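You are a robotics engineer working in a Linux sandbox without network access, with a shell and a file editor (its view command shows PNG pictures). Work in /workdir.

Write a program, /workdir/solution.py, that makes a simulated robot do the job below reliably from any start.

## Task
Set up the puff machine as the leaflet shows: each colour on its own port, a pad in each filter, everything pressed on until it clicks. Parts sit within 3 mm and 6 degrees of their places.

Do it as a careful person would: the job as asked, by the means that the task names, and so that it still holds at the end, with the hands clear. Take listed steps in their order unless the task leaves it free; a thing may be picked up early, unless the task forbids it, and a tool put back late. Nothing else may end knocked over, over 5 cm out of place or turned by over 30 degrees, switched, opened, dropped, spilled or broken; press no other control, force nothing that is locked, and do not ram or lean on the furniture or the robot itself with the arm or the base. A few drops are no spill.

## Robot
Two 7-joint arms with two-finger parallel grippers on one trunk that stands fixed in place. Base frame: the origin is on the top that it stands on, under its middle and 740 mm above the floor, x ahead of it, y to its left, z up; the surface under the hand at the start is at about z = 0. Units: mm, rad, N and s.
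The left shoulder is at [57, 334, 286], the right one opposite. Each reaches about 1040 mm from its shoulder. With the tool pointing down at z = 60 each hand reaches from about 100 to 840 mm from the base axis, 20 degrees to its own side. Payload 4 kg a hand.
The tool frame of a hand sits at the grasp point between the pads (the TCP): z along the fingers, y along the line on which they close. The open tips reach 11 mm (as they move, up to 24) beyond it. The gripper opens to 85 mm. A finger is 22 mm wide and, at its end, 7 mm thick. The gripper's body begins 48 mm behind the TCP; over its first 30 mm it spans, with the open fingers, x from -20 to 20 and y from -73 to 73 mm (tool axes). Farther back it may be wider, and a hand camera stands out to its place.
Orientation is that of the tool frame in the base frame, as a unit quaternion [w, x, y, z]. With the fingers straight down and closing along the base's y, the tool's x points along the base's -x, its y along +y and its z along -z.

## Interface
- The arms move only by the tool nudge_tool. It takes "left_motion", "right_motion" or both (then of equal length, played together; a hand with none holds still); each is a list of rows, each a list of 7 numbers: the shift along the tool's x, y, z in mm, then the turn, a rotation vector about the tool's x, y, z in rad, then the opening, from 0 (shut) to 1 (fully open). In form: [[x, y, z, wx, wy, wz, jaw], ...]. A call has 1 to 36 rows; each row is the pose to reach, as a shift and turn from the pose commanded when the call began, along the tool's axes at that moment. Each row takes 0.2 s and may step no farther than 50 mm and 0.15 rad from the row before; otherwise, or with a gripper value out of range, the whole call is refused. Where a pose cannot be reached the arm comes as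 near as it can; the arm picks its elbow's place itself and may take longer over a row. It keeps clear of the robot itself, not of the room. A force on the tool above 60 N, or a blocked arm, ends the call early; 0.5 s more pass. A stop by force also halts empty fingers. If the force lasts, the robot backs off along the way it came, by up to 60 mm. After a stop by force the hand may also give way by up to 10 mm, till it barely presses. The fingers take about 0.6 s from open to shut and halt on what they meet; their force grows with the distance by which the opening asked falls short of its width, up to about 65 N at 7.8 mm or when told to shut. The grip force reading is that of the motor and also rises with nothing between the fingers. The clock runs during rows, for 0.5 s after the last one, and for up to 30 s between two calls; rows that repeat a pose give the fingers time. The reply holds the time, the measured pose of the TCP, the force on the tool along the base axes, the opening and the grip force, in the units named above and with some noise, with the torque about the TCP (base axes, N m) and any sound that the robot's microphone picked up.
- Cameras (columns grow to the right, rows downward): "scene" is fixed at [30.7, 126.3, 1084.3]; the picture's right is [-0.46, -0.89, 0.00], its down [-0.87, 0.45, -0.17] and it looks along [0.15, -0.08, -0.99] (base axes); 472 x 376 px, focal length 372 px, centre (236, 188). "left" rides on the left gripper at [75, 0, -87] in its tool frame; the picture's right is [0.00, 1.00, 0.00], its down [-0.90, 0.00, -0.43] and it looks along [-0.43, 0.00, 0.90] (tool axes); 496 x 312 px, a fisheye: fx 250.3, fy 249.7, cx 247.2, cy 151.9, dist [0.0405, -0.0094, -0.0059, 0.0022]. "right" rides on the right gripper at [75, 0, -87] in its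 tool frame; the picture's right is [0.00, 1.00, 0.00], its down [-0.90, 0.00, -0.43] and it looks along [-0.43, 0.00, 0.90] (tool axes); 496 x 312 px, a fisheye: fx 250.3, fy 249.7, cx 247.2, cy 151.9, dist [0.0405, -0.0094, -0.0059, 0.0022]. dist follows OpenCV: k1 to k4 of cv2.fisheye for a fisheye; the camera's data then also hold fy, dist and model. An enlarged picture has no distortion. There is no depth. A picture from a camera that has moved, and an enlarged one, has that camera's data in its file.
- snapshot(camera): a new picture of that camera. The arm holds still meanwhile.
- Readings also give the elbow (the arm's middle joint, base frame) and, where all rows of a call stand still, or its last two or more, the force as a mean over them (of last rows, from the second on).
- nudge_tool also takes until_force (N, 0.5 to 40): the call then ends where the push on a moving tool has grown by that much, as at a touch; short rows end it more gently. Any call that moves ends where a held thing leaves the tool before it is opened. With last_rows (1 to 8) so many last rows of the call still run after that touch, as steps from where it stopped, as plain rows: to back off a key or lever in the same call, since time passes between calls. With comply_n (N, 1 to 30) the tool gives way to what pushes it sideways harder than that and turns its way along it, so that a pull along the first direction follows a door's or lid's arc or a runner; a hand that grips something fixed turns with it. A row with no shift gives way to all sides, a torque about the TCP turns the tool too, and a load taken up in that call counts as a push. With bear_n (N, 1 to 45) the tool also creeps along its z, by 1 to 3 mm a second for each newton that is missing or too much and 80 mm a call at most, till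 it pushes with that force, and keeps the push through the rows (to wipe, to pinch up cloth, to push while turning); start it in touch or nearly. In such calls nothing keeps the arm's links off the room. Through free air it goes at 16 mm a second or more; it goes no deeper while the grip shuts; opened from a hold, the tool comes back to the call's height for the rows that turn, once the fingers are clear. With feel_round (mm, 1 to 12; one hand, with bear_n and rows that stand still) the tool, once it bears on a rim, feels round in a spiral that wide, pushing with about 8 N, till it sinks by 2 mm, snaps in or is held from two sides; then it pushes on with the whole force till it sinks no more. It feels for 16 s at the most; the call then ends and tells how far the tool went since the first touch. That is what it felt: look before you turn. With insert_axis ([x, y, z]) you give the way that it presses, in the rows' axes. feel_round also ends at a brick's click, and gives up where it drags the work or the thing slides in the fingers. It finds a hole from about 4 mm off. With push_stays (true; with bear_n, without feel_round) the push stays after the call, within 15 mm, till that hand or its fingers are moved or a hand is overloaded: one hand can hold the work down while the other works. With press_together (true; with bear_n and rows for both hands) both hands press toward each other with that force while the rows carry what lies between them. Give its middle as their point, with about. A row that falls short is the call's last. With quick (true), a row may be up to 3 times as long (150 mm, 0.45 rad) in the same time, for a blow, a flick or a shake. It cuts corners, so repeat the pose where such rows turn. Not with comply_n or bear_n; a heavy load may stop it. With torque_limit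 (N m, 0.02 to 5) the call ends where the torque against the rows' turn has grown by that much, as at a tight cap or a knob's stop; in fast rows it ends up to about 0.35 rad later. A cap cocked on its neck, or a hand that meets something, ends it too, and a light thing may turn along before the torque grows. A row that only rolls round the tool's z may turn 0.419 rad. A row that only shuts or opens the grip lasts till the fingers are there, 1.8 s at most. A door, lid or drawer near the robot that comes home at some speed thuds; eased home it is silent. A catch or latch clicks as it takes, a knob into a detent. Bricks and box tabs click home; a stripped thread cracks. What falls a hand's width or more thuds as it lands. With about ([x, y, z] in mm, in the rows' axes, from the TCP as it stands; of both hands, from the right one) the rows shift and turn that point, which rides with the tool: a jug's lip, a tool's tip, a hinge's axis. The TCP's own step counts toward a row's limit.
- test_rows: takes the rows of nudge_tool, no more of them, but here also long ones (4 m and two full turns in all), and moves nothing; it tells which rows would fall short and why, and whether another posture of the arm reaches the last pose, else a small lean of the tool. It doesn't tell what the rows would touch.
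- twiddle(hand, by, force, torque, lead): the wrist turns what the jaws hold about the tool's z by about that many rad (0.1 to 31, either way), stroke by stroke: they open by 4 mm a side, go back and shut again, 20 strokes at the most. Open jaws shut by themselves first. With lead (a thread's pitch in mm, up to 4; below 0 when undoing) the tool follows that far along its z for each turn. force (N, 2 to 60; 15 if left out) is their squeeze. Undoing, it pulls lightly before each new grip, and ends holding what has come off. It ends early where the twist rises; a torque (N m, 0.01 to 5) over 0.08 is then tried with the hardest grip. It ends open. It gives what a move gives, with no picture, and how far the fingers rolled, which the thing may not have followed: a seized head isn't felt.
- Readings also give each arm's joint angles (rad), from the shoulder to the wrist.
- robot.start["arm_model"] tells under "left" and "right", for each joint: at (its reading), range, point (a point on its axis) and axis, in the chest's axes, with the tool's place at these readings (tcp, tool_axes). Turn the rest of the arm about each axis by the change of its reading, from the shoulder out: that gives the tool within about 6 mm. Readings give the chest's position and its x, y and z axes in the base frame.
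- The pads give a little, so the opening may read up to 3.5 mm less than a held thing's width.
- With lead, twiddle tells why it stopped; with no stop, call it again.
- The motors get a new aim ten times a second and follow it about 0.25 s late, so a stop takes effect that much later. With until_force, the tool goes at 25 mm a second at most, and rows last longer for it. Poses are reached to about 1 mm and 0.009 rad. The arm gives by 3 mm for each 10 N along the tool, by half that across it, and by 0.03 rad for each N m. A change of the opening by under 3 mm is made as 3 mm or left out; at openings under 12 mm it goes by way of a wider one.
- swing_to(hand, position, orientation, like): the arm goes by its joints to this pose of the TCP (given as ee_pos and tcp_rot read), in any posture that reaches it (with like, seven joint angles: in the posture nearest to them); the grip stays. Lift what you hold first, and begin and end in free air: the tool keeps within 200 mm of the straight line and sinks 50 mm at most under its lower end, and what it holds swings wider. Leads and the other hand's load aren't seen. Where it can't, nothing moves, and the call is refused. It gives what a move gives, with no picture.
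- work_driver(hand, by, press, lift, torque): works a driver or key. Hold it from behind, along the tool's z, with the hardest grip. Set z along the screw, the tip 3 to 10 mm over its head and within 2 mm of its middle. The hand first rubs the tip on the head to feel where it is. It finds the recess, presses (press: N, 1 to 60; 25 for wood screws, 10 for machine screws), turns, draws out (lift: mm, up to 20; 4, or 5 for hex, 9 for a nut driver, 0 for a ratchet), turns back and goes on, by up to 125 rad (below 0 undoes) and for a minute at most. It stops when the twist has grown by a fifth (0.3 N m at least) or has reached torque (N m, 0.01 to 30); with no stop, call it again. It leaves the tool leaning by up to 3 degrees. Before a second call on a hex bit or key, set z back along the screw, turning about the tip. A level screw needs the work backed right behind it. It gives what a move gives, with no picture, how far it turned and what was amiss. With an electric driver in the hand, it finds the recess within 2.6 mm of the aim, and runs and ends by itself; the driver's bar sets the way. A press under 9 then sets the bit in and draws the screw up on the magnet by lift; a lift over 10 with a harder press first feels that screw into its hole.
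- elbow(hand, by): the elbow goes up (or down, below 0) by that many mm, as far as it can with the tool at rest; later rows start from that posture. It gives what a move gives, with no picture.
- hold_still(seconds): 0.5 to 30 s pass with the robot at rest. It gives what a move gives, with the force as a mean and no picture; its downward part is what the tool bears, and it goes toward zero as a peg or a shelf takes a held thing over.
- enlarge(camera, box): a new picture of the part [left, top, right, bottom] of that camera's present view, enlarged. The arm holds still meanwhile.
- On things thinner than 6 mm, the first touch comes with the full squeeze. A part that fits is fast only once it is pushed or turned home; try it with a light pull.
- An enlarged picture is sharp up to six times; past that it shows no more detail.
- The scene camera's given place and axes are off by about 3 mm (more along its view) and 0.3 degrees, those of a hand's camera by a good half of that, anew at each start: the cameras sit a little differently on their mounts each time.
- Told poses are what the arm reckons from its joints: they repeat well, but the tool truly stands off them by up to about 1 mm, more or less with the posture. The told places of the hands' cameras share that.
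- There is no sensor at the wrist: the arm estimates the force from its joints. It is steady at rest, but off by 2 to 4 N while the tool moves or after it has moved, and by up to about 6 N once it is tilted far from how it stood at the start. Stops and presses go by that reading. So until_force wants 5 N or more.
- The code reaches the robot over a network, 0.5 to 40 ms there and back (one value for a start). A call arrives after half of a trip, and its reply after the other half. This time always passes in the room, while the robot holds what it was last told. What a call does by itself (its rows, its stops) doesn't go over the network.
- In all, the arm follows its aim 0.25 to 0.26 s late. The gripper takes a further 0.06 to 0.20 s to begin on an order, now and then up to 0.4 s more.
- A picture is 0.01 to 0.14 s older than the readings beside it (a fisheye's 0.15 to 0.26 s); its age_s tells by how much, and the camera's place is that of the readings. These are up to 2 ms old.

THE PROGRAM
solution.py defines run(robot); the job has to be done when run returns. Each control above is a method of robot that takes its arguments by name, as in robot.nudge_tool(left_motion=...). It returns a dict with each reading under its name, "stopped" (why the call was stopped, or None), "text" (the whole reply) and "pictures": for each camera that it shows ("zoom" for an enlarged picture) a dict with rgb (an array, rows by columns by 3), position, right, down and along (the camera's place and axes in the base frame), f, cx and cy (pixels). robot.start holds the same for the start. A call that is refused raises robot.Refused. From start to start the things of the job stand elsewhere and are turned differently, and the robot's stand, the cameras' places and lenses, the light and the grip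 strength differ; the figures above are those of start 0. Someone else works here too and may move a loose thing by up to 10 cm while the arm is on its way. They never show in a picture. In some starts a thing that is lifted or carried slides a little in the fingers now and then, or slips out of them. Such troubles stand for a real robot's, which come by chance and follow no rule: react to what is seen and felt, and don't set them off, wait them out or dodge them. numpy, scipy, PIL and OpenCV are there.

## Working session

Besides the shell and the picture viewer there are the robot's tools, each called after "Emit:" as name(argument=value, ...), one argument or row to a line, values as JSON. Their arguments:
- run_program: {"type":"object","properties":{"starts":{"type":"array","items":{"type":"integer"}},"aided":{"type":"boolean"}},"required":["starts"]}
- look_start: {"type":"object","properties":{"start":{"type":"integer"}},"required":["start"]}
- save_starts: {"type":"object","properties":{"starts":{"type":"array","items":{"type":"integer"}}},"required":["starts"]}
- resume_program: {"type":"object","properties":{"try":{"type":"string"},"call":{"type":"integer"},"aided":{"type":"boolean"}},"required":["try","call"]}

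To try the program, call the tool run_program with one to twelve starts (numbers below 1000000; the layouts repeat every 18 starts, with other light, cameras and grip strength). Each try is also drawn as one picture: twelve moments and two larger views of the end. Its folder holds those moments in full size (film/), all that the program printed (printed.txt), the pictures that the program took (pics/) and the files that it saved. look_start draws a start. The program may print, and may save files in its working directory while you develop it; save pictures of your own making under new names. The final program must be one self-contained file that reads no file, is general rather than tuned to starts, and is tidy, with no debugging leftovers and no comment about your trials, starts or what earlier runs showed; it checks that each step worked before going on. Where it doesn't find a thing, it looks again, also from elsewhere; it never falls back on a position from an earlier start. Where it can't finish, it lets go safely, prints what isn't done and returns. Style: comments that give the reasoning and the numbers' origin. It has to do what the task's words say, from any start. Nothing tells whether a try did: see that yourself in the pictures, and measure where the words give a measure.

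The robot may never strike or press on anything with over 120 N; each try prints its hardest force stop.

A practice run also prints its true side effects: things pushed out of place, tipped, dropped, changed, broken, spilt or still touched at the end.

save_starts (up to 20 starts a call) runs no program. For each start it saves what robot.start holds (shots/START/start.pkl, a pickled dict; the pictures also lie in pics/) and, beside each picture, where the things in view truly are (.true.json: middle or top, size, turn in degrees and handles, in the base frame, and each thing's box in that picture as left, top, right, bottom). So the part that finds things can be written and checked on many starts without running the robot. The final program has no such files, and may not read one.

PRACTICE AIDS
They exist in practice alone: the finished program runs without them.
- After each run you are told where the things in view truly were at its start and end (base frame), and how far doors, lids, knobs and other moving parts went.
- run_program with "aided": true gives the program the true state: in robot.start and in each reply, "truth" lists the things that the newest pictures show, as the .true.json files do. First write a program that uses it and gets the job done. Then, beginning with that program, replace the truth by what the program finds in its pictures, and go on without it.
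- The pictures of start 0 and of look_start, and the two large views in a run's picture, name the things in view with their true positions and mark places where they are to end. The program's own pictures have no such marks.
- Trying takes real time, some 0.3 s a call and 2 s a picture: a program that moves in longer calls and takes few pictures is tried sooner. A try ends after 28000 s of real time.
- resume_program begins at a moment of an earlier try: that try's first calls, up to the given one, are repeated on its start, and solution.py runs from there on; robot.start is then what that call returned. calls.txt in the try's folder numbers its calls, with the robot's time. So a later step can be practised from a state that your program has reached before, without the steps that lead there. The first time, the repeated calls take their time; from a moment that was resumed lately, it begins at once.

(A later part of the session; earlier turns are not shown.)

```bash
cd /workdir && wc -l src/*.py dev/*.py && cat src/a_head.py src/b_shapes.py
```

```text
    67 src/a_head.py
    91 src/b_shapes.py
   104 src/c_solids.py
   186 src/d_arm.py
    86 src/e_view.py
   205 src/f_fixtures.py
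   379 src/g_parts.py
   238 src/h_scene.py
   294 src/i_survey.py
   191 src/j_grips.py
   386 src/k_job.py
   101 dev/base0.py
     4 dev/build.py
     9 dev/calls.py
    17 dev/caselib.py
    17 dev/cases.py
    38 dev/d1.py
    38 dev/dimfit.py
    19 dev/dims.py
    32 dev/fit0.py
    34 dev/g1.py
    24 dev/grab.py
    26 dev/ik1.py
    14 dev/k0.py
    42 dev/lib.py
    12 dev/m.py
    16 dev/mlstat.py
    19 dev/mont.py
     9 dev/pics.py
    30 dev/replay.py
    21 dev/state.py
     4 dev/sub.py
    10 dev/t0.py
    17 dev/t1.py
    21 dev/t2.py
    12 dev/t3.py
    11 dev/t4.py
    16 dev/t5.py
    18 dev/t6.py
    14 dev/x_elbow.py
    29 dev/x_log.py
    24 dev/x_pano.py
    65 dev/x_run.py
    12 dev/x_survey.py
  3002 total
"""Sets up the puff machine as its leaflet shows.

The leaflet's steps: a filter cup on each coloured port, a pad in each cup, a cover on each
cup, a seal in each cover, an e-cigarette in each seal, and the flow tube on the white port.

Every part is a body of revolution, so its pose is a foot point and an axis (pointing up once
it is fitted), and its turn about that axis is free. The program surveys the table with the
hand cameras, calibrates them on the machine's ports, and then for each part: fits its model
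to enlarged pictures, plans a grip that is clear of everything both on the table and on the
machine, measures the part in the fingers together with its socket, presses it on until it
snaps and looks at the result. Units: mm, rad, N; base frame unless said otherwise.
"""
import contextlib
import dataclasses
import functools
import itertools

import cv2
import numpy as np
from scipy import ndimage
from scipy.spatial.transform import Rotation

EX, EY, EZ = np.eye(3)


class Trouble(Exception):
    """A step did not work; the text says what was seen or felt."""


class Lost(Trouble):
    """A part was looked for all over the table in vain."""


def unit(v):
    v = np.asarray(v, float)
    return v / np.maximum(np.linalg.norm(v, axis=-1, keepdims=True), 1e-9)


def turn(vector):
    return Rotation.from_rotvec(vector).as_matrix()


def level(azimuth):
    return np.array([np.cos(azimuth), np.sin(azimuth), 0.0])


def angle(a, b):
    return float(np.arccos(np.clip(unit(a) @ unit(b), -1, 1)))


def apart(a, b):
    """Distance of two points as seen from above."""
    return float(np.hypot(a[0] - b[0], a[1] - b[1]))


def frame_of(axis):
    """A rotation whose z is the axis and whose y is level."""
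    y = np.cross(EZ, axis)
    y = unit(y) if np.linalg.norm(y) > 1e-6 else EY
    return np.column_stack([np.cross(y, axis), y, axis])


def shortest_turn(a, b):
    """The smallest rotation that takes direction a to direction b."""
    about = np.cross(a, b)
    about = unit(about) if np.linalg.norm(about) > 1e-6 else frame_of(a)[:, 1]
    return turn(about * angle(a, b))


# ---------------------------------------------------------------- what the things look like

class Shape:
    """A body of revolution.

    outline: (radius, height) corners from the axis at the foot round to the axis at the top.
    marks: those rings that show as clear edges inside the silhouette.
    drums: (radius, from, to) cylinders that enclose it, for clearances.
    painted: the cylinders that have its red, green or white colour, if not all do.
    """
    CELL = 0.1

    def __init__(self, outline, marks, drums, painted=None):
        self.outline, self.drums, self.painted = np.array(outline, float), drums, painted or drums
        self.radius, self.length = self.outline.max(axis=0)
        self.solid = np.zeros((int(self.length / self.CELL) + 4, int(self.radius / self.CELL) + 3), np.uint8)
        cv2.fillPoly(self.solid, [np.round(self.outline / self.CELL + (0, 1)).astype(np.int32)], 1)
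        rings = sorted({ring for ring in outline if ring[0] > 0} | set(marks))
        points = []
        for r, h in rings:
            count = int(20 + 2.2 * r)
            points += [(r, h, 2 * np.pi * (k + 0.5) / count, (r, h) in marks) for k in range(count)]
        self.rings = np.array(points)
        # Outer walls show as straight edges where the view grazes them.
        self.walls = np.array([(r0, h) for (r0, h0), (r1, h1) in zip(outline, outline[1:])
                               if r0 == r1 > 0 and h1 - h0 > 3 for h in np.arange(h0 + 1, h1 - 0.5, 1.5)])

    def contains(self, points):
        column = (np.hypot(points[..., 0], points[..., 1]) / self.CELL + 0.5).astype(int)
        row = (points[..., 2] / self.CELL + 1.5).astype(int)
        return self.solid[np.clip(row, 0, len(self.solid) - 1), np.minimum(column, self.solid.shape[1] - 1)] > 0

    def edges(self, eye):
        """Edges seen from the eye (all in the shape's own frame).

        Gives their points, their directions across edge and view (outward on the silhouette),
        and which of them lie on the silhouette.
        """
        r, h, around, marked = self.rings.T
        points = np.column_stack([r * np.cos(around), r * np.sin(around), h])
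        along = np.column_stack([-np.sin(around), np.cos(around), 0 * h])
        r, h = self.walls.T
        off_axis = np.hypot(eye[0], eye[1])
        r, h = r[r < off_axis - 3], h[r < off_axis - 3]
        for side in (-1, 1):
            around = np.arctan2(eye[1], eye[0]) + side * np.arccos(r / off_axis)
            points = np.vstack([points, np.column_stack([r * np.cos(around), r * np.sin(around), h])])
            along = np.vstack([along, np.tile(EZ, (len(r), 1))])
            marked = np.r_[marked, np.ones(len(r))]
        to_eye = unit(eye - points)
        across = unit(np.cross(along, to_eye))
        steps = np.r_[0:2:0.4, 2:12:1.0, 12:60:2.5]
        front, behind = [], []
        for side in (-0.25, 0.25):
            beside = (points + side * across)[:, None]
            front.append(self.contains(beside + steps[2:, None] * to_eye[:, None]).any(axis=1))
            behind.append(self.contains(beside - steps[:, None] * to_eye[:, None]).any(axis=1))
        free = [~(f | b) for f, b in zip(front, behind)]
        outer = free[0] != free[1]
        keep = outer | ((marked > 0) & ~(front[0] & front[1]))
        across[free[0]] *= -1
        return points[keep], across[keep], outer[keep]

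    def lowest(self, axis):
        """Height of its lowest point over the foot when it points along the axis."""
        return float((self.outline[:, 1] * axis[2] - self.outline[:, 0] * np.hypot(*axis[:2])).min())


# All measured on calibrated, enlarged pictures and checked against the finger gap.
SHAPES = {
    "cup": Shape([(0, 0), (5.3, 0), (5.9, 0.6), (5.9, 12), (23.3, 12), (24.95, 13.6), (24.95, 23.2), (22.5, 23.2),
                  (22.5, 28.1), (21.4, 29), (20.1, 29), (20.1, 23.9), (0, 23.9)],
                 [(20.1, 29), (3, 23.9), (22.5, 26.2), (5.3, 0)], [(6, 0, 12), (25, 12, 23), (22.5, 23, 29)]),
    "pad": Shape([(0, 0), (19.2, 0), (19.95, 0.7), (19.95, 12.8), (19, 14), (0, 14)],
                 [(17.5, 14), (17.5, 0)], [(20, 0, 14)], painted=[(17.5, 13.9, 14)]),
    "cover": Shape([(0, 14), (22.9, 14), (22.9, 0), (26.15, 0), (26.15, 17), (24.3, 19), (10.5, 19),
                    (10.5, 28.3), (9.9, 29), (7.3, 29), (6.3, 27.8), (6.3, 19), (0, 19)],
                   [(6.3, 27.8), (10.5, 28.3), (22.9, 0)], [(26.4, 0, 19), (10.6, 19, 29)]),
    "seal": Shape([(0, 0), (5.2, 0), (5.9, 0.75), (5.9, 9), (9.42, 9), (9.42, 24.4), (8.75, 25), (5.5, 25),
                   (4.45, 24), (4.45, 11), (0, 11)],
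                  [(4.45, 24)], [(6, 0, 9), (9.5, 9, 25)]),
    "e-cigarette": Shape([(0, 0), (4, 0), (4.7, 0.7), (4.7, 103.3), (4, 104), (0, 104)],
                         [(4.7, 30), (4.7, 101)], [(4.7, 0, 104)], painted=[(4.7, 30, 101)]),
    "flow tube": Shape([(0, 0), (5.3, 0), (5.9, 0.6), (5.9, 12), (10.87, 12), (10.87, 22), (10.05, 22), (10.05, 82),
                        (10.87, 82), (10.87, 91), (10, 92), (0, 92)],
                       [(10, 92), (10.87, 82), (10.05, 22)], [(6, 0, 12), (11, 12, 92)]),
    "port": Shape([(0, 0), (15.9, 0), (15.9, 13), (14.9, 14), (7.35, 14), (6.15, 12.8), (6.15, 2), (0, 2)],
                  [(6.15, 12.8)], [(16, 0, 14)]),
}
```

```bash
cd /workdir && cat src/j_grips.py
```

```text
# ---------------------------------------------------------------- planning grips

@dataclasses.dataclass
class Grip:
    """How a kind of part is held and where it ends. Heights on the part count from its foot."""
    width: float        # across the wall that the pads bear on
    wall: tuple         # from and to which height that wall runs
    lowest: tuple       # how far down the fingers may reach and still clear the socket
    opening: float      # asked of the fingers: shut, but for the soft pad and the rubber seal
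    gap: float          # what the fingers then read
    seat: float         # the foot's height over the table once it is fitted
    entry: float        # how far above that it meets its socket


GRIPS = {"cup": Grip(50, (13.6, 23.2), (9, 12.5, 5), 0, 49.5, 44.3, 12),
         "pad": Grip(40, (1, 13), (6.6,), 36, 40, 68, 5),
         "cover": Grip(52.5, (0, 17), (3,), 0, 52, 68.3, 5),
         "seal": Grip(19, (9, 25), (10.3,), 14, 16.5, 88.3, 9),
         "e-cigarette": Grip(9.4, (30, 104), (70,), 0, 9.5, 99.3, 14),
         "flow tube": Grip(21.8, (82, 92), (74,), 0, 21.5, 44.3, 12)}
# Tilts (degrees) at which a part may be left on the table, with their costs. Discs fall flat from
# under 60; from the side they can be fitted, too, so that is the way round for one on its head.
PARKING = {"cup": {0: 0, 35: 1, 55: 2, 90: 4}, "pad": {0: 0, 25: 1, 50: 2}, "cover": {0: 0, 25: 1, 50: 2, 90: 4, 148: 14},
           "seal": {90: 0, 75: 2, 60: 4, 115: 4}, "e-cigarette": {90: 0, 75: 2, 60: 4}, "flow tube": {90: 0, 75: 2, 60: 4}}
HOVER = 85.0        # from this far above, the camera sees past the fingers and what they hold


@dataclasses.dataclass
class Hold:
    """A part in the tool frame, with width, opening and gap as in a Grip."""
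    part: Thing
    width: float
    opening: float
    gap: float
    cost: float = 0.0
    fitting: bool = True        # else the fingers are over its foot, and it can only be moved


def wall_holds(kind, colour, wall, lowests):
    """Across a stretch of its wall, the tool at all slants from along its axis to square to it."""
    grip, found = GRIPS[kind], {}
    tip, wall = tip_reach(grip.gap), np.arange(*wall, 0.25)
    body = Space(gripper(round(grip.gap))[1][4:])
    # Slanted the other way, a long part would point at the camera and could not be measured.
    slants = range(-60, 1, 15) if kind in IN_BLOCK else range(-90, 91, 15)
    for degrees, lowest, headroom in itertools.product(slants, lowests, (None, 1.3, 6)):
        sin, cos = np.sin(np.radians(degrees)), np.cos(np.radians(degrees))
        axis, onward = np.array([sin, 0, -cos]), np.copysign(1, sin) * np.array([cos, 0, sin])
        # How far the tips' middle goes past the axis: on a lying part their corner stays off the table.
        past = np.arange(min(grip.width / 2 - headroom - 11 * cos, 14) if headroom and degrees else 14, -12, -0.5)
        feet = tip * EZ - np.outer(past, onward) - (lowest + 11 * abs(sin)) * axis
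        x, _, z = np.moveaxis(feet[:, None] + np.outer(wall, axis), -1, 0)
        # The length of wall on the 22 by 37 mm pads; near their edges it counts for less.
        contact = 0.25 * (np.clip(np.minimum(tip - z, 11 - np.abs(x)) / 4, 0, 1) * (tip - z < 37)).sum(axis=1)
        k = np.argmax(np.minimum(contact, 15) - 0.01 * np.abs(x.mean(axis=1)))
        part = Thing(kind, colour, feet[k], axis)
        if contact[k] > 2 and body.distance(skin(part.solids(), 5), 5).min() > 2:
            cost = 10 / min(contact[k], 15) + (degrees / 60) ** 2 + 0.3 * lowests.index(lowest) + 0.4 * (degrees != 0)
            found[degrees, lowest, round(past[k])] = Hold(part, grip.width, grip.opening, grip.gap, cost)
    return list(found.values())


@functools.lru_cache(maxsize=None)
def holds(kind, colour):
    """All ways to hold a part, best first."""
    grip, length = GRIPS[kind], SHAPES[kind].length
    found = wall_holds(kind, colour, grip.wall, grip.lowest)
    if length < 40:
        # A short part may have fallen on its head, or lie so that only its ends are free.
        wall = (length - grip.wall[1], length - grip.wall[0])
        for hold in wall_holds(kind, colour, wall, (max(wall[0] - 3, 2),)):
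            found.append(dataclasses.replace(hold, part=hold.part.turned(-hold.part.axis), cost=hold.cost + 1, fitting=False))
        for axis, aside, headroom in itertools.product((EY, -EY), (0, -6, 6), (1.5, 7)):
            foot = (tip_reach(length) - min(grip.width / 2 - headroom, 20)) * EZ + aside * EX - axis * length / 2
            found.append(Hold(Thing(kind, colour, foot, axis), length, length - 4, length - 1,
                              3 + abs(aside) / 6 + headroom / 5, False))
    return sorted(found, key=lambda hold: hold.cost)


@dataclasses.dataclass
class Stance:
    """A hand's pose for taking or leaving a part, with the opening that there is room for."""
    cost: float
    hand: Hand
    hold: Hold
    position: np.ndarray
    axes: np.ndarray
    opening: float

    def raised(self, height):
        """On the way in and out: as near to upright as the fingers' planes allow."""
        return self.position + height * unit(EZ - self.axes[2, 1] * self.axes[:, 1]), self.axes


class Planner(Survey):
    """Chooses hand, hold and turn so that there is room both where a part lies and where it goes."""

    def seat(self, kind, port):
        """The part as it will sit over the port of that colour."""
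        return Thing(kind, own_colour(kind, port), np.r_[self.stacks[port][0].foot[:2], GRIPS[kind].seat])

    def stance(self, space, hand, hold, thing, most=np.inf, inertia=0.0):
        """The best turn about the thing's axis for a hold, or None if all cost more than most."""
        axes = frame_of(thing.axis) @ about_z(np.arange(72) * np.pi / 36) @ frame_of(hold.part.axis).T
        positions = thing.foot - axes @ hold.part.foot
        ups = unit(EZ - axes[:, 2, 1:2] * axes[:, :, 1])
        angles, costs = hand.joints(positions, axes)
        lean, roll = np.arccos(np.clip(-axes[:, 2, 2], -1, 1)), np.abs(axes[:, 2, 1])
        costs = (costs + 0.5 * hand.joints(positions + HOVER * ups, axes)[1] + (lean / 1.1) ** 2 + 2 * roll
                 + inertia * np.abs(angles - hand.joints(*hand.pose)[0]).max(axis=1))
        for failed in self.failed_stances:
            alike = np.minimum(np.abs(axes[:, :, 1] @ failed.axes[:, 1]), axes[:, :, 2] @ failed.axes[:, 2])
            costs += (np.linalg.norm(positions - failed.position, axis=1) < 35) * (2 * (alike > 0.95) + (failed.hand is hand))
        tips = positions[:, 2] + (axes[:, 2] @ gripper_skin(round(hold.gap))[0].T).min(axis=1)
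        costs[(tips < 0.5) | (roll > 0.7)] = np.inf
        best = None
        for k in np.argsort(costs):
            if costs[k] >= most:
                break
            shut = costs[k] + self.crowding(space, hand, angles[k], hold.gap) / 2
            for room, penalty in ((16, 0), (10, 0.7), (6, 2), (3.5, 5)):
                if shut + penalty >= most:
                    break
                cost = shut + penalty + self.crowding(space, hand, angles[k], hold.width + room) / 2
                if cost < most and roll[k] > 0.05:      # a slanted way in is not clear by itself
                    higher = hand.joints(positions[k] + 25 * ups[k], axes[k])[0]
                    cost += self.crowding(space, hand, higher, hold.width + room) / 2
                if cost < most:
                    most, best = cost, Stance(cost, hand, hold, positions[k], axes[k], hold.width + room)
        return best

    def buried(self, thing, without):
        """Whether another loose part lies on or over this one."""
        own, points = Space(thing.solids()), skin(thing.solids(), 5)
        for other in self.loose:
            if other not in (thing, *without) and apart(other.middle, thing.middle) < 100:
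                space = Space(other.solids())
                now, *lifted = (space.distance(points + rise * EZ, 5).min() for rise in (0, 6, 12, 20))
                under_it = np.linspace(other.middle, other.middle * (1, 1, 0), 20)
                if min(lifted) < min(now - 1, -2) or (
                        other.middle[2] > thing.middle[2] and own.distance(under_it, 5).min() < 0):
                    return True
        return False

    def plan(self, thing, port=None, without=(), hands=None):
        """The stance for taking the thing, or None, so that it can then be fitted over that port
        or, with no port, be left on a bare spot."""
        if self.buried(thing, without):
            return None
        best, most, without = None, np.inf, [thing, *without]
        goals = [(0, self.seat(thing.kind, port))] if port else self.parking_places(thing, 1, 4)
        # The holds are made to clear the stack that the part goes on.
        spaces = {hand: (self.obstacles(hand, without), self.obstacles(hand, without + self.stacks.get(port, [])))
                  for hand in hands or self.hands}
        for hold, hand in itertools.product(holds(thing.kind, thing.colour), spaces):
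            if hold.cost >= most:
                break
            if port and not hold.fitting:
                continue
            taking = self.stance(spaces[hand][0], hand, hold, thing, most - hold.cost, inertia=0.25)
            for penalty, goal in goals if taking else ():
                so_far = hold.cost + taking.cost + penalty
                leaving = self.stance(spaces[hand][1], hand, hold, goal, most - so_far) if so_far < most else None
                if leaving:
                    most = so_far + leaving.cost
                    best = dataclasses.replace(taking, cost=most)
        return best

    def parking_places(self, part, spots, headings):
        """Poses in which the part may be left on so many bare spots, each with a cost."""
        places = []
        for spot, (tilt, penalty) in itertools.product(self.free_spots()[:spots], PARKING[part.kind].items()):
            for heading in np.arange(headings if tilt else 1) * 2 * np.pi / headings:
                axis = np.cos(np.radians(tilt)) * EZ + np.sin(np.radians(tilt)) * level(heading)
                foot = (spot - axis * part.shape.length / 2) * (1, 1, 0) - part.shape.lowest(axis) * EZ
                places.append((penalty, part.put(foot, axis)))
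        return places

    def free_spots(self):
        """Bare places on the table, the roomiest and nearest to the middle first."""
        points = table_grid(25).reshape(-1, 3)
        points = points[(self.outdoors(points, 70) == 0) & (points[:, 0] > 150)]
        room = Space(ROBOT_BASE + self.solids()).distance(points + 15 * EZ, 130)
        costs = -room + 0.15 * np.linalg.norm(points - (430, 0, 0), axis=1)
        spots = []
        for k in np.argsort(costs):
            if room[k] > 45 and all(apart(points[k], spot) > 70 for spot in spots):
                spots.append(points[k])
        return spots[:8]
```

```bash
cd /workdir && cat src/k_job.py
```

```text
# ---------------------------------------------------------------- taking and leaving parts

TOUCH = 8.0         # N: a touch, clear of the 2 to 4 N by which the force reading is off in motion
FIRMEST = 50.0      # N: over the 45 N that a push fit may take, under the arm's own stop at 60 N


class Handler(Planner):
    """Picks parts up and puts them down."""

    def measure(self, thing, view):
        """Brings the records round a loose part up to date. Returns its own."""
        blockers = Space(view.robot_solids + self.solids([thing]))
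        seen = thing if self.in_block(thing) else fit(thing, view, blockers, (4, 3, 2, 1.3, 0.9, 0.7), loose=(8, 8, 3))
        # In or on its socket a part rests on nothing flat, and hardly shows against its own colour.
        on_stack = any(apart(thing.foot, stack[0].foot) < 12 for stack in self.stacks.values())
        seen = polish(seen, view, blockers) if on_stack else self.rested(seen, view, [thing])
        self.loose.remove(thing)
        if seen.quality > (0.35 if on_stack else 0.5):
            self.note(seen)
        for colour in KINDS:
            if colour != "white" or thing.kind in self.missing(colour):
                self.take_in(view, thing.middle, colour, 70)
        for seen in self.loose:
            if str(seen) == str(thing) and apart(seen.middle, thing.middle) < 35:
                return seen
        self.last_seen[str(thing)] = thing.middle
        raise Trouble(f"the {thing} is no longer where it was")

    def take(self, thing, stance, port=None):
        """Looks at the part from above its grip, then takes and lifts it. Returns the hand."""
        hand = stance.hand
        for _ in range(4):
            hand.set_opening(stance.opening)
            try:
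                self.travel(hand, *stance.raised(HOVER))
            except Trouble:
                self.failed_stances.append(stance)
                raise
            thing = self.measure(thing, self.close_up(hand, thing.ends, 50))
            before, stance = stance, self.plan(thing, port, hands=[hand])
            if stance is None:
                raise Trouble(f"seen from close by, the {thing} has no room for the {hand.side} hand")
            if (np.linalg.norm(stance.position - before.position) < 15
                    and Rotation.from_matrix(before.axes.T @ stance.axes).magnitude() < 0.3):
                break
        else:
            raise Trouble(f"the {thing} looks different each time")
        hold = hand.hold = stance.hold
        hand.opening = stance.opening
        hand.go(*stance.raised(HOVER - 5))
        # The second, short move takes out the first one's error.
        if hand.go(*stance.raised(8), until_force=TOUCH + 2) or hand.go(*stance.raised(0), until_force=TOUCH + 2):
            self.failed_stances.append(stance)
            raise Trouble(f"the fingers met something on their way to the {thing}")
        hand.set_opening(hold.opening)
        if not hand.filled:
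            gap = hand.gap
            hand.set_opening(stance.opening)
            self.failed_stances.append(stance)
            raise Trouble(f"the fingers shut to {gap:.1f} mm on the {thing}")
        # The pads centre and square it; for the rest it stays as it lay.
        part = thing.in_tool(*hand.pose)
        part = part.turned(part.axis * (1, 0, 1) + hold.part.axis * (0, 9, 0))
        part.foot[1] -= part.middle[1]
        hand.load = part
        self.loose.remove(thing)
        stopped = hand.shift(25 * EZ, stride=8) or hand.shift((HOVER - 25) * EZ, stride=25)
        if stopped:
            raise Trouble(f"lifting the {thing} was stopped: {stopped}")
        return hand

    def stance_for_load(self, hand, place, without=()):
        hold = dataclasses.replace(hand.hold, part=hand.load)
        return self.stance(self.obstacles(hand, without), hand, hold, place, inertia=0.25)

    @staticmethod
    def measure_load(hand, view):
        """Where the held part sits in the fingers; it may have slid, or turned about their closing line."""
        position, axes = hand.pose
        held, blockers = hand.load.carried(position, axes), Space(view.robot_solids)
        anchor = float(np.clip((position + (tip_reach(hand.gap) - 10) * axes[:, 2] - held.foot) @ held.axis,
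                               *GRIPS[held.kind].wall))
        between_pads = {"anchor": anchor, "square_to": axes[:, 1],
                        "loose_axes": np.column_stack([np.cross(axes[:, 1], held.axis), axes[:, 1], held.axis])}

        def match(thing):
            """Its sides along the pads look the same however it slid, so only the other edges count."""
            _, across, shift, sure, _ = find_edges(thing, view, 0.8, blockers)
            weight = 1 - (across @ axes[:, 1]) ** 2
            return (weight * sure * (np.abs(shift) < 0.45)).sum() / (weight.sum() + 4)

        best = fit(held, view, blockers, (2, 1.3, 0.9, 0.7), loose=(1, 1, 1.5), wobble=0.03, **between_pads)
        hand.dbg = [round(match(best), 2)]
        if match(best) < 0.75:
            starts = [held.put(held.at(anchor) - slide * EZ - anchor * axis, axis) for slide in (0, 4, 8, 12, -4)
                      for axis in turn(np.outer((0, 0.07, -0.07, 0.2, -0.2, 0.4, -0.4), axes[:, 1])) @ held.axis]
            other = max((fit(start, view, blockers, loose=(2, 1, 4), wobble=0.1, **between_pads) for start in starts), key=match)
            hand.dbg.append(round(match(other), 2))
            if match(other) > match(best) + 0.1:
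                best = other
        if best.quality < 0.3:
            raise Trouble(f"the {hand.load} does not show in the fingers")
        hand.load = best.in_tool(position, axes)

    @staticmethod
    def let_go(hand, rest, opening):
        """Opens and withdraws; returns the part where it was left. rest is the unloaded force reading."""
        # The push comes off first (the arm gives 0.35 mm a newton), or the hand would spring on.
        push = (hand.reading("force") - rest)[2]
        if push > 4:
            hand.shift(0.35 * (push - 2) * EZ)
        part = hand.load.carried(*hand.pose)
        hand.set_opening(opening)
        hand.load = None
        hand.shift(HOVER * EZ, stride=20)
        return part

    def set_down(self, hand, port=None):
        """Puts the held part on a bare spot, if it can so that it may be fitted from there."""
        part, options = hand.load, []
        for penalty, place in self.parking_places(part, 3, 8):
            stance = self.stance_for_load(hand, place)
            if stance:
                options.append((stance.cost + penalty, stance, place))
        if not options:
            raise Trouble(f"there is nowhere to put the {part} down")
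        options.sort(key=lambda option: option[0])
        stance = next((stance for _, stance, place in options[:8] if port and self.plan(place, port)), options[0][1])
        self.travel(hand, *stance.raised(HOVER))
        hand.follow([stance.raised(25)], stride=25)
        rest = hand.reading("force")
        hand.go(*stance.raised(-1.5), until_force=TOUCH)
        self.note(self.let_go(hand, rest, stance.opening))

    def make_room(self, thing, port):
        """Moves the loose neighbour that is in the way, or else the part itself, to a bare spot."""
        near = [other for other in self.loose if other is not thing and apart(other.middle, thing.middle) < 110]
        near.sort(key=lambda other: apart(other.middle, thing.middle))
        for other in [other for other in near if self.plan(thing, port, [other])] + [thing] + near:
            stance = self.plan(other)
            if stance:
                self.set_down(self.take(other, stance), port if other is thing else None)
                return
        self.measure(thing, self.close_up(self.approach(thing.middle, 230), thing.ends, 50))
        raise Trouble(f"no hand has room to take the {thing}")

    def recover(self):
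        """After trouble: the hands go up out of the way and are emptied."""
        for hand in self.hands:
            if hand.load and not hand.filled:
                self.last_seen[str(hand.load)] = hand.load.carried(*hand.pose).middle
                hand.load = None
            if hand.pose[0][2] < 150:
                hand.shift(60 * EZ, stride=15)
            if hand.load:
                self.set_down(hand)


# ---------------------------------------------------------------- fitting parts

class Job(Handler):
    """Fits the parts one by one."""

    def aim(self, hand, port):
        """Brings the held part over its socket and measures both in one picture, so that the
        camera's and the arm's errors drop out. Returns the stance that seats it."""
        kind, stack = hand.load.kind, self.stacks[port]
        seat, sockets = self.seat(kind, port), [thing for thing in stack if thing.kind != "pad"]
        # A seal hardly shows against its cover, so the cover is placed first.
        sockets = sockets[-2:] if kind == "e-cigarette" else sockets[-1:]
        height = HOVER if seat.shape.radius > 15 else GRIPS[kind].entry + 28
        stance = self.stance_for_load(hand, seat, stack)
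        for _ in range(3):
            if stance is None:
                break
            self.travel(hand, *stance.raised(height))
            shown = [hand.load.carried(*hand.pose), *sockets]
            view = self.close_up(hand, np.vstack([hull for thing in shown for hull in thing.hulls(thing.shape.drums)]), 8)
            self.measure_load(hand, view)
            position, axes = hand.pose
            held, offset = hand.load.carried(position, axes), np.zeros(3)
            for socket in sockets:
                blockers = Space(view.robot_solids + self.solids([socket]) + held.solids())
                seen = fit(socket.put(socket.foot + offset, EZ), view, blockers, loose=(1, 1, 0.6), wobble=0.01)
                if seen.quality > 0.35:
                    offset = (seen.at(seen.shape.length) - socket.foot) * (1, 1, 0)
            seat.foot[:2] = stack[0].foot[:2] + offset[:2]
            if kind == "cover" and colour_share(stack[-1], view, Space(view.robot_solids + held.solids())) < 0.4:
                self.last_seen["pad"] = stack.pop().middle
                raise Trouble(f"the pad is no longer in the {port} cup")
            axes = shortest_turn(held.axis, EZ) @ axes
            stance = dataclasses.replace(stance, position=seat.foot - axes @ hand.load.foot, axes=axes)
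            angles, cost = hand.joints(stance.position, axes)
            if cost + self.crowding(self.obstacles(hand, stack), hand, angles, hand.gap) == np.inf:
                stance = self.stance_for_load(hand, seat, stack)
            elif held.tilt < 0.07 and apart(held.foot, seat.foot) < 6:
                return stance
        raise Trouble(f"the {hand.load} can't be fitted as it sits in the fingers")

    @staticmethod
    def press(hand, rest, deepest, steer):
        """Pushes down in small steps till it snaps.

        Under load the arm wanders outward by 0.1 mm a newton. A socket that holds the hand is
        yielded to; a part that would cock instead needs the hand steered back onto its line.
        """
        line = hand.pose[0]
        while not hand.snapped and hand.pose[0][2] > deepest:
            force = hand.reading("force") - rest
            # The arm gives 0.15 mm a newton across the tool; two thirds of that per step don't overshoot.
            aside = 0.1 * np.sign(force) * np.maximum(np.abs(force) - 2.5, 0) + steer * (line - hand.pose[0])
            if force[2] > FIRMEST or hand.shift(np.clip(aside, -1.2, 1.2) * (1, 1, 0) - 2 * EZ):
                break

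    def insert(self, hand, port):
        """Sets the held part into its socket and, if the grip allows, presses it home."""
        kind = hand.load.kind
        entry = GRIPS[kind].entry
        for attempt in range(3):
            stance = self.aim(hand, port)
            hand.follow([stance.raised(entry + 25)], stride=25)
            if hand.go(*stance.raised(entry + 5), until_force=TOUCH + 2):
                self.suspects.add(port)
                raise Trouble(f"the {hand.load} met something over its socket")
            rest, hand.snapped = hand.reading("force"), False
            hand.go(*stance.raised(-1.5), until_force=TOUCH)
            touch = hand.pose[0][2]
            # The chamfers take up the first 2 mm; a touch higher than that is on the rim.
            inside = touch - stance.position[2] < entry - 2.2
            if not inside:
                way = (-EZ @ hand.pose[1]).tolist()
                hand.follow([hand.pose], bear_n=TOUCH + 2, feel_round=4, insert_axis=way)
                inside = hand.snapped or touch - hand.pose[0][2] > 1.5
            # A pad only lies in its cup, and a seal would turn in its slanted grip.
            if inside and kind not in ("pad", "seal"):
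                self.press(hand, rest, stance.position[2] - 4, steer=0.8 * (kind in IN_BLOCK))
            # A loose e-cigarette wouldn't stand.
            if hand.snapped or (inside and kind != "e-cigarette"):
                self.let_go(hand, rest, stance.opening)
                return
            hand.shift(30 * EZ, stride=10)
        self.suspects.add(port)
        raise Trouble(f"the {hand.load} does not go into its socket")

    def press_on_top(self, kind, port):
        """Presses a part that stands in its socket home with the flat of the shut fingertips."""
        seat, entry = self.seat(kind, port), GRIPS[kind].entry
        top = seat.shape.outline[-1, 1] if kind == "cup" else seat.shape.length
        hold = Hold(seat.put((tip_reach(0) + top) * EZ, -EZ), 0, 0, 0)
        stances = [self.stance(self.obstacles(hand, self.stacks[port]), hand, hold, seat, inertia=0.25) for hand in self.hands]
        stance = min(filter(None, stances), key=lambda stance: stance.cost, default=None)
        if stance is None:
            raise Trouble(f"no hand gets straight over the {seat}")
        hand = stance.hand
        hand.set_opening(0)
        self.stacks[port].append(seat.put(seat.foot + entry * EZ, EZ))
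        try:
            self.travel(hand, *stance.raised(entry + 30))
        finally:
            self.stacks[port].pop()
        hand.go(*stance.raised(entry + 5))
        rest, hand.snapped = hand.reading("force"), False
        hand.go(*stance.raised(-1.5), until_force=TOUCH)
        self.press(hand, rest, stance.position[2] - 4, steer=1.0)
        hand.shift((0.35 * FIRMEST + 50) * EZ, stride=15)
        hand.set_opening(FULL_GAP / 2)
        return hand

    def inspect(self, hand, kind, port):
        """Looks whether the part sits at its place; if not, it counts as loose again."""
        seat = self.seat(kind, port)
        view = self.close_up(hand, np.vstack(seat.hulls(seat.shape.drums)), 25)
        blockers = Space(view.robot_solids + self.solids())
        seen = fit(seat, view, blockers, loose=(3, 3, 3), wobble=0.1)
        if hand.snapped:
            return seen
        seen = polish(seen, view, blockers)
        # Tighter than the task's 3 mm and 6 degrees by what the picture may be off.
        if seen.quality > 0.35 and np.linalg.norm(seen.foot - seat.foot) < 2.7 and seen.tilt < 0.08:
            return seen
        if seen.quality > 0.35:
            self.note(seen)
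        self.last_seen[str(seat)] = seat.middle
        self.suspects.add(port)
        raise Trouble(f"the {seat} does not sit at its place")

    def attempt(self, kind, port):
        """One go at a step: fits the part, or makes room for taking it."""
        seat = self.seat(kind, port)
        if port in self.suspects:
            self.suspects.remove(port)
            self.look_at_stack(port)
            return
        for thing in self.loose:
            if str(thing) != str(seat) and Space(seat.solids()).distance(skin(thing.solids(), 5), 5).min() < 2:
                self.make_room(thing, None)
                return
        if not any(str(thing) == str(seat) for thing in self.loose):
            self.search(kind, seat.colour, self.last_seen.pop(str(seat), None))
        plans = [(thing, self.plan(thing, port)) for thing in self.loose if str(thing) == str(seat)]
        if not plans:
            raise Lost(f"the {seat} is not to be seen")
        thing, stance = min(plans, key=lambda pair: pair[1].cost if pair[1] else np.inf)
        if stance is None:
            self.make_room(thing, port)
            return
        hand = self.take(thing, stance, port)
        self.insert(hand, port)
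        if kind != "pad" and not hand.snapped:
            hand = self.press_on_top(kind, port)
        self.inspect(hand, kind, port)
        self.stacks[port].append(seat)

    def boxed_in(self):
        """The loose parts near the ports that will be hard to take once the stacks have grown."""
        found, stacks = [], self.stacks
        self.stacks = {port: list(stack) for port, stack in stacks.items()}
        for kind, port in self.undone():
            seat = self.seat(kind, port)
            for thing in self.loose:
                if str(thing) == str(seat) and any(
                        len(self.stacks[each]) > len(stack) and apart(stack[0].foot, thing.middle) < 170
                        for each, stack in stacks.items()):
                    stance = self.plan(thing, port, self.loose)
                    found.append((thing, port, stance.cost if stance else np.inf))
            self.stacks[port].append(seat)
        self.stacks = stacks
        return [(thing, port, cost) for thing, port, cost in found if cost > 12]

    def clear_away(self, moved):
        """Moves such a part to a bare spot while there is room, twice at most. Tells whether it did."""
        for thing, port, cost_later in self.boxed_in():
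            stance = self.plan(thing) if moved.count(str(thing)) < 2 else None
            if stance and stance.cost < cost_later - 4:
                moved.append(str(thing))
                self.set_down(self.take(thing, stance), port)
                return True
        return False

    def undone(self):
        return [(kind, port) for kind, port in STEPS if all(thing.kind != kind for thing in self.stacks.get(port, []))]

    def assemble(self):
        """Goes through the steps in their order; a port is left as it is once a step on it won't work."""
        patience, troubled, moved = dict.fromkeys(STEPS, 14), False, []
        while True:
            given_up = {port for kind, port in self.undone() if patience[kind, port] <= 0}
            steps = [(kind, port) for kind, port in self.undone() if port not in given_up]
            if not steps:
                return
            patience[steps[0]] -= 1
            try:
                if troubled:
                    self.recover()
                troubled = False
                if not self.clear_away(moved):
                    self.attempt(*steps[0])
            except Trouble as trouble:
                print(f"Trying again: {trouble}.")
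                patience[steps[0]] -= 4 * isinstance(trouble, Lost)
                troubled = True

    def finish(self):
        """Leaves the hands empty and clear, and tells what isn't done."""
        for action in [self.recover] + [functools.partial(self.rest, hand) for hand in self.hands]:
            try:
                action()
            except Trouble as trouble:
                print(f"At the end {trouble}.")
        for kind, port in self.undone():
            print(f"Not done: the {kind} over the {port} port.")


def run(robot):
    work(Job(robot))


def work(job):
    try:
        job.survey()
        job.assemble()
    except Trouble as trouble:
        print(f"Giving up: {trouble}.")
    job.finish()
```

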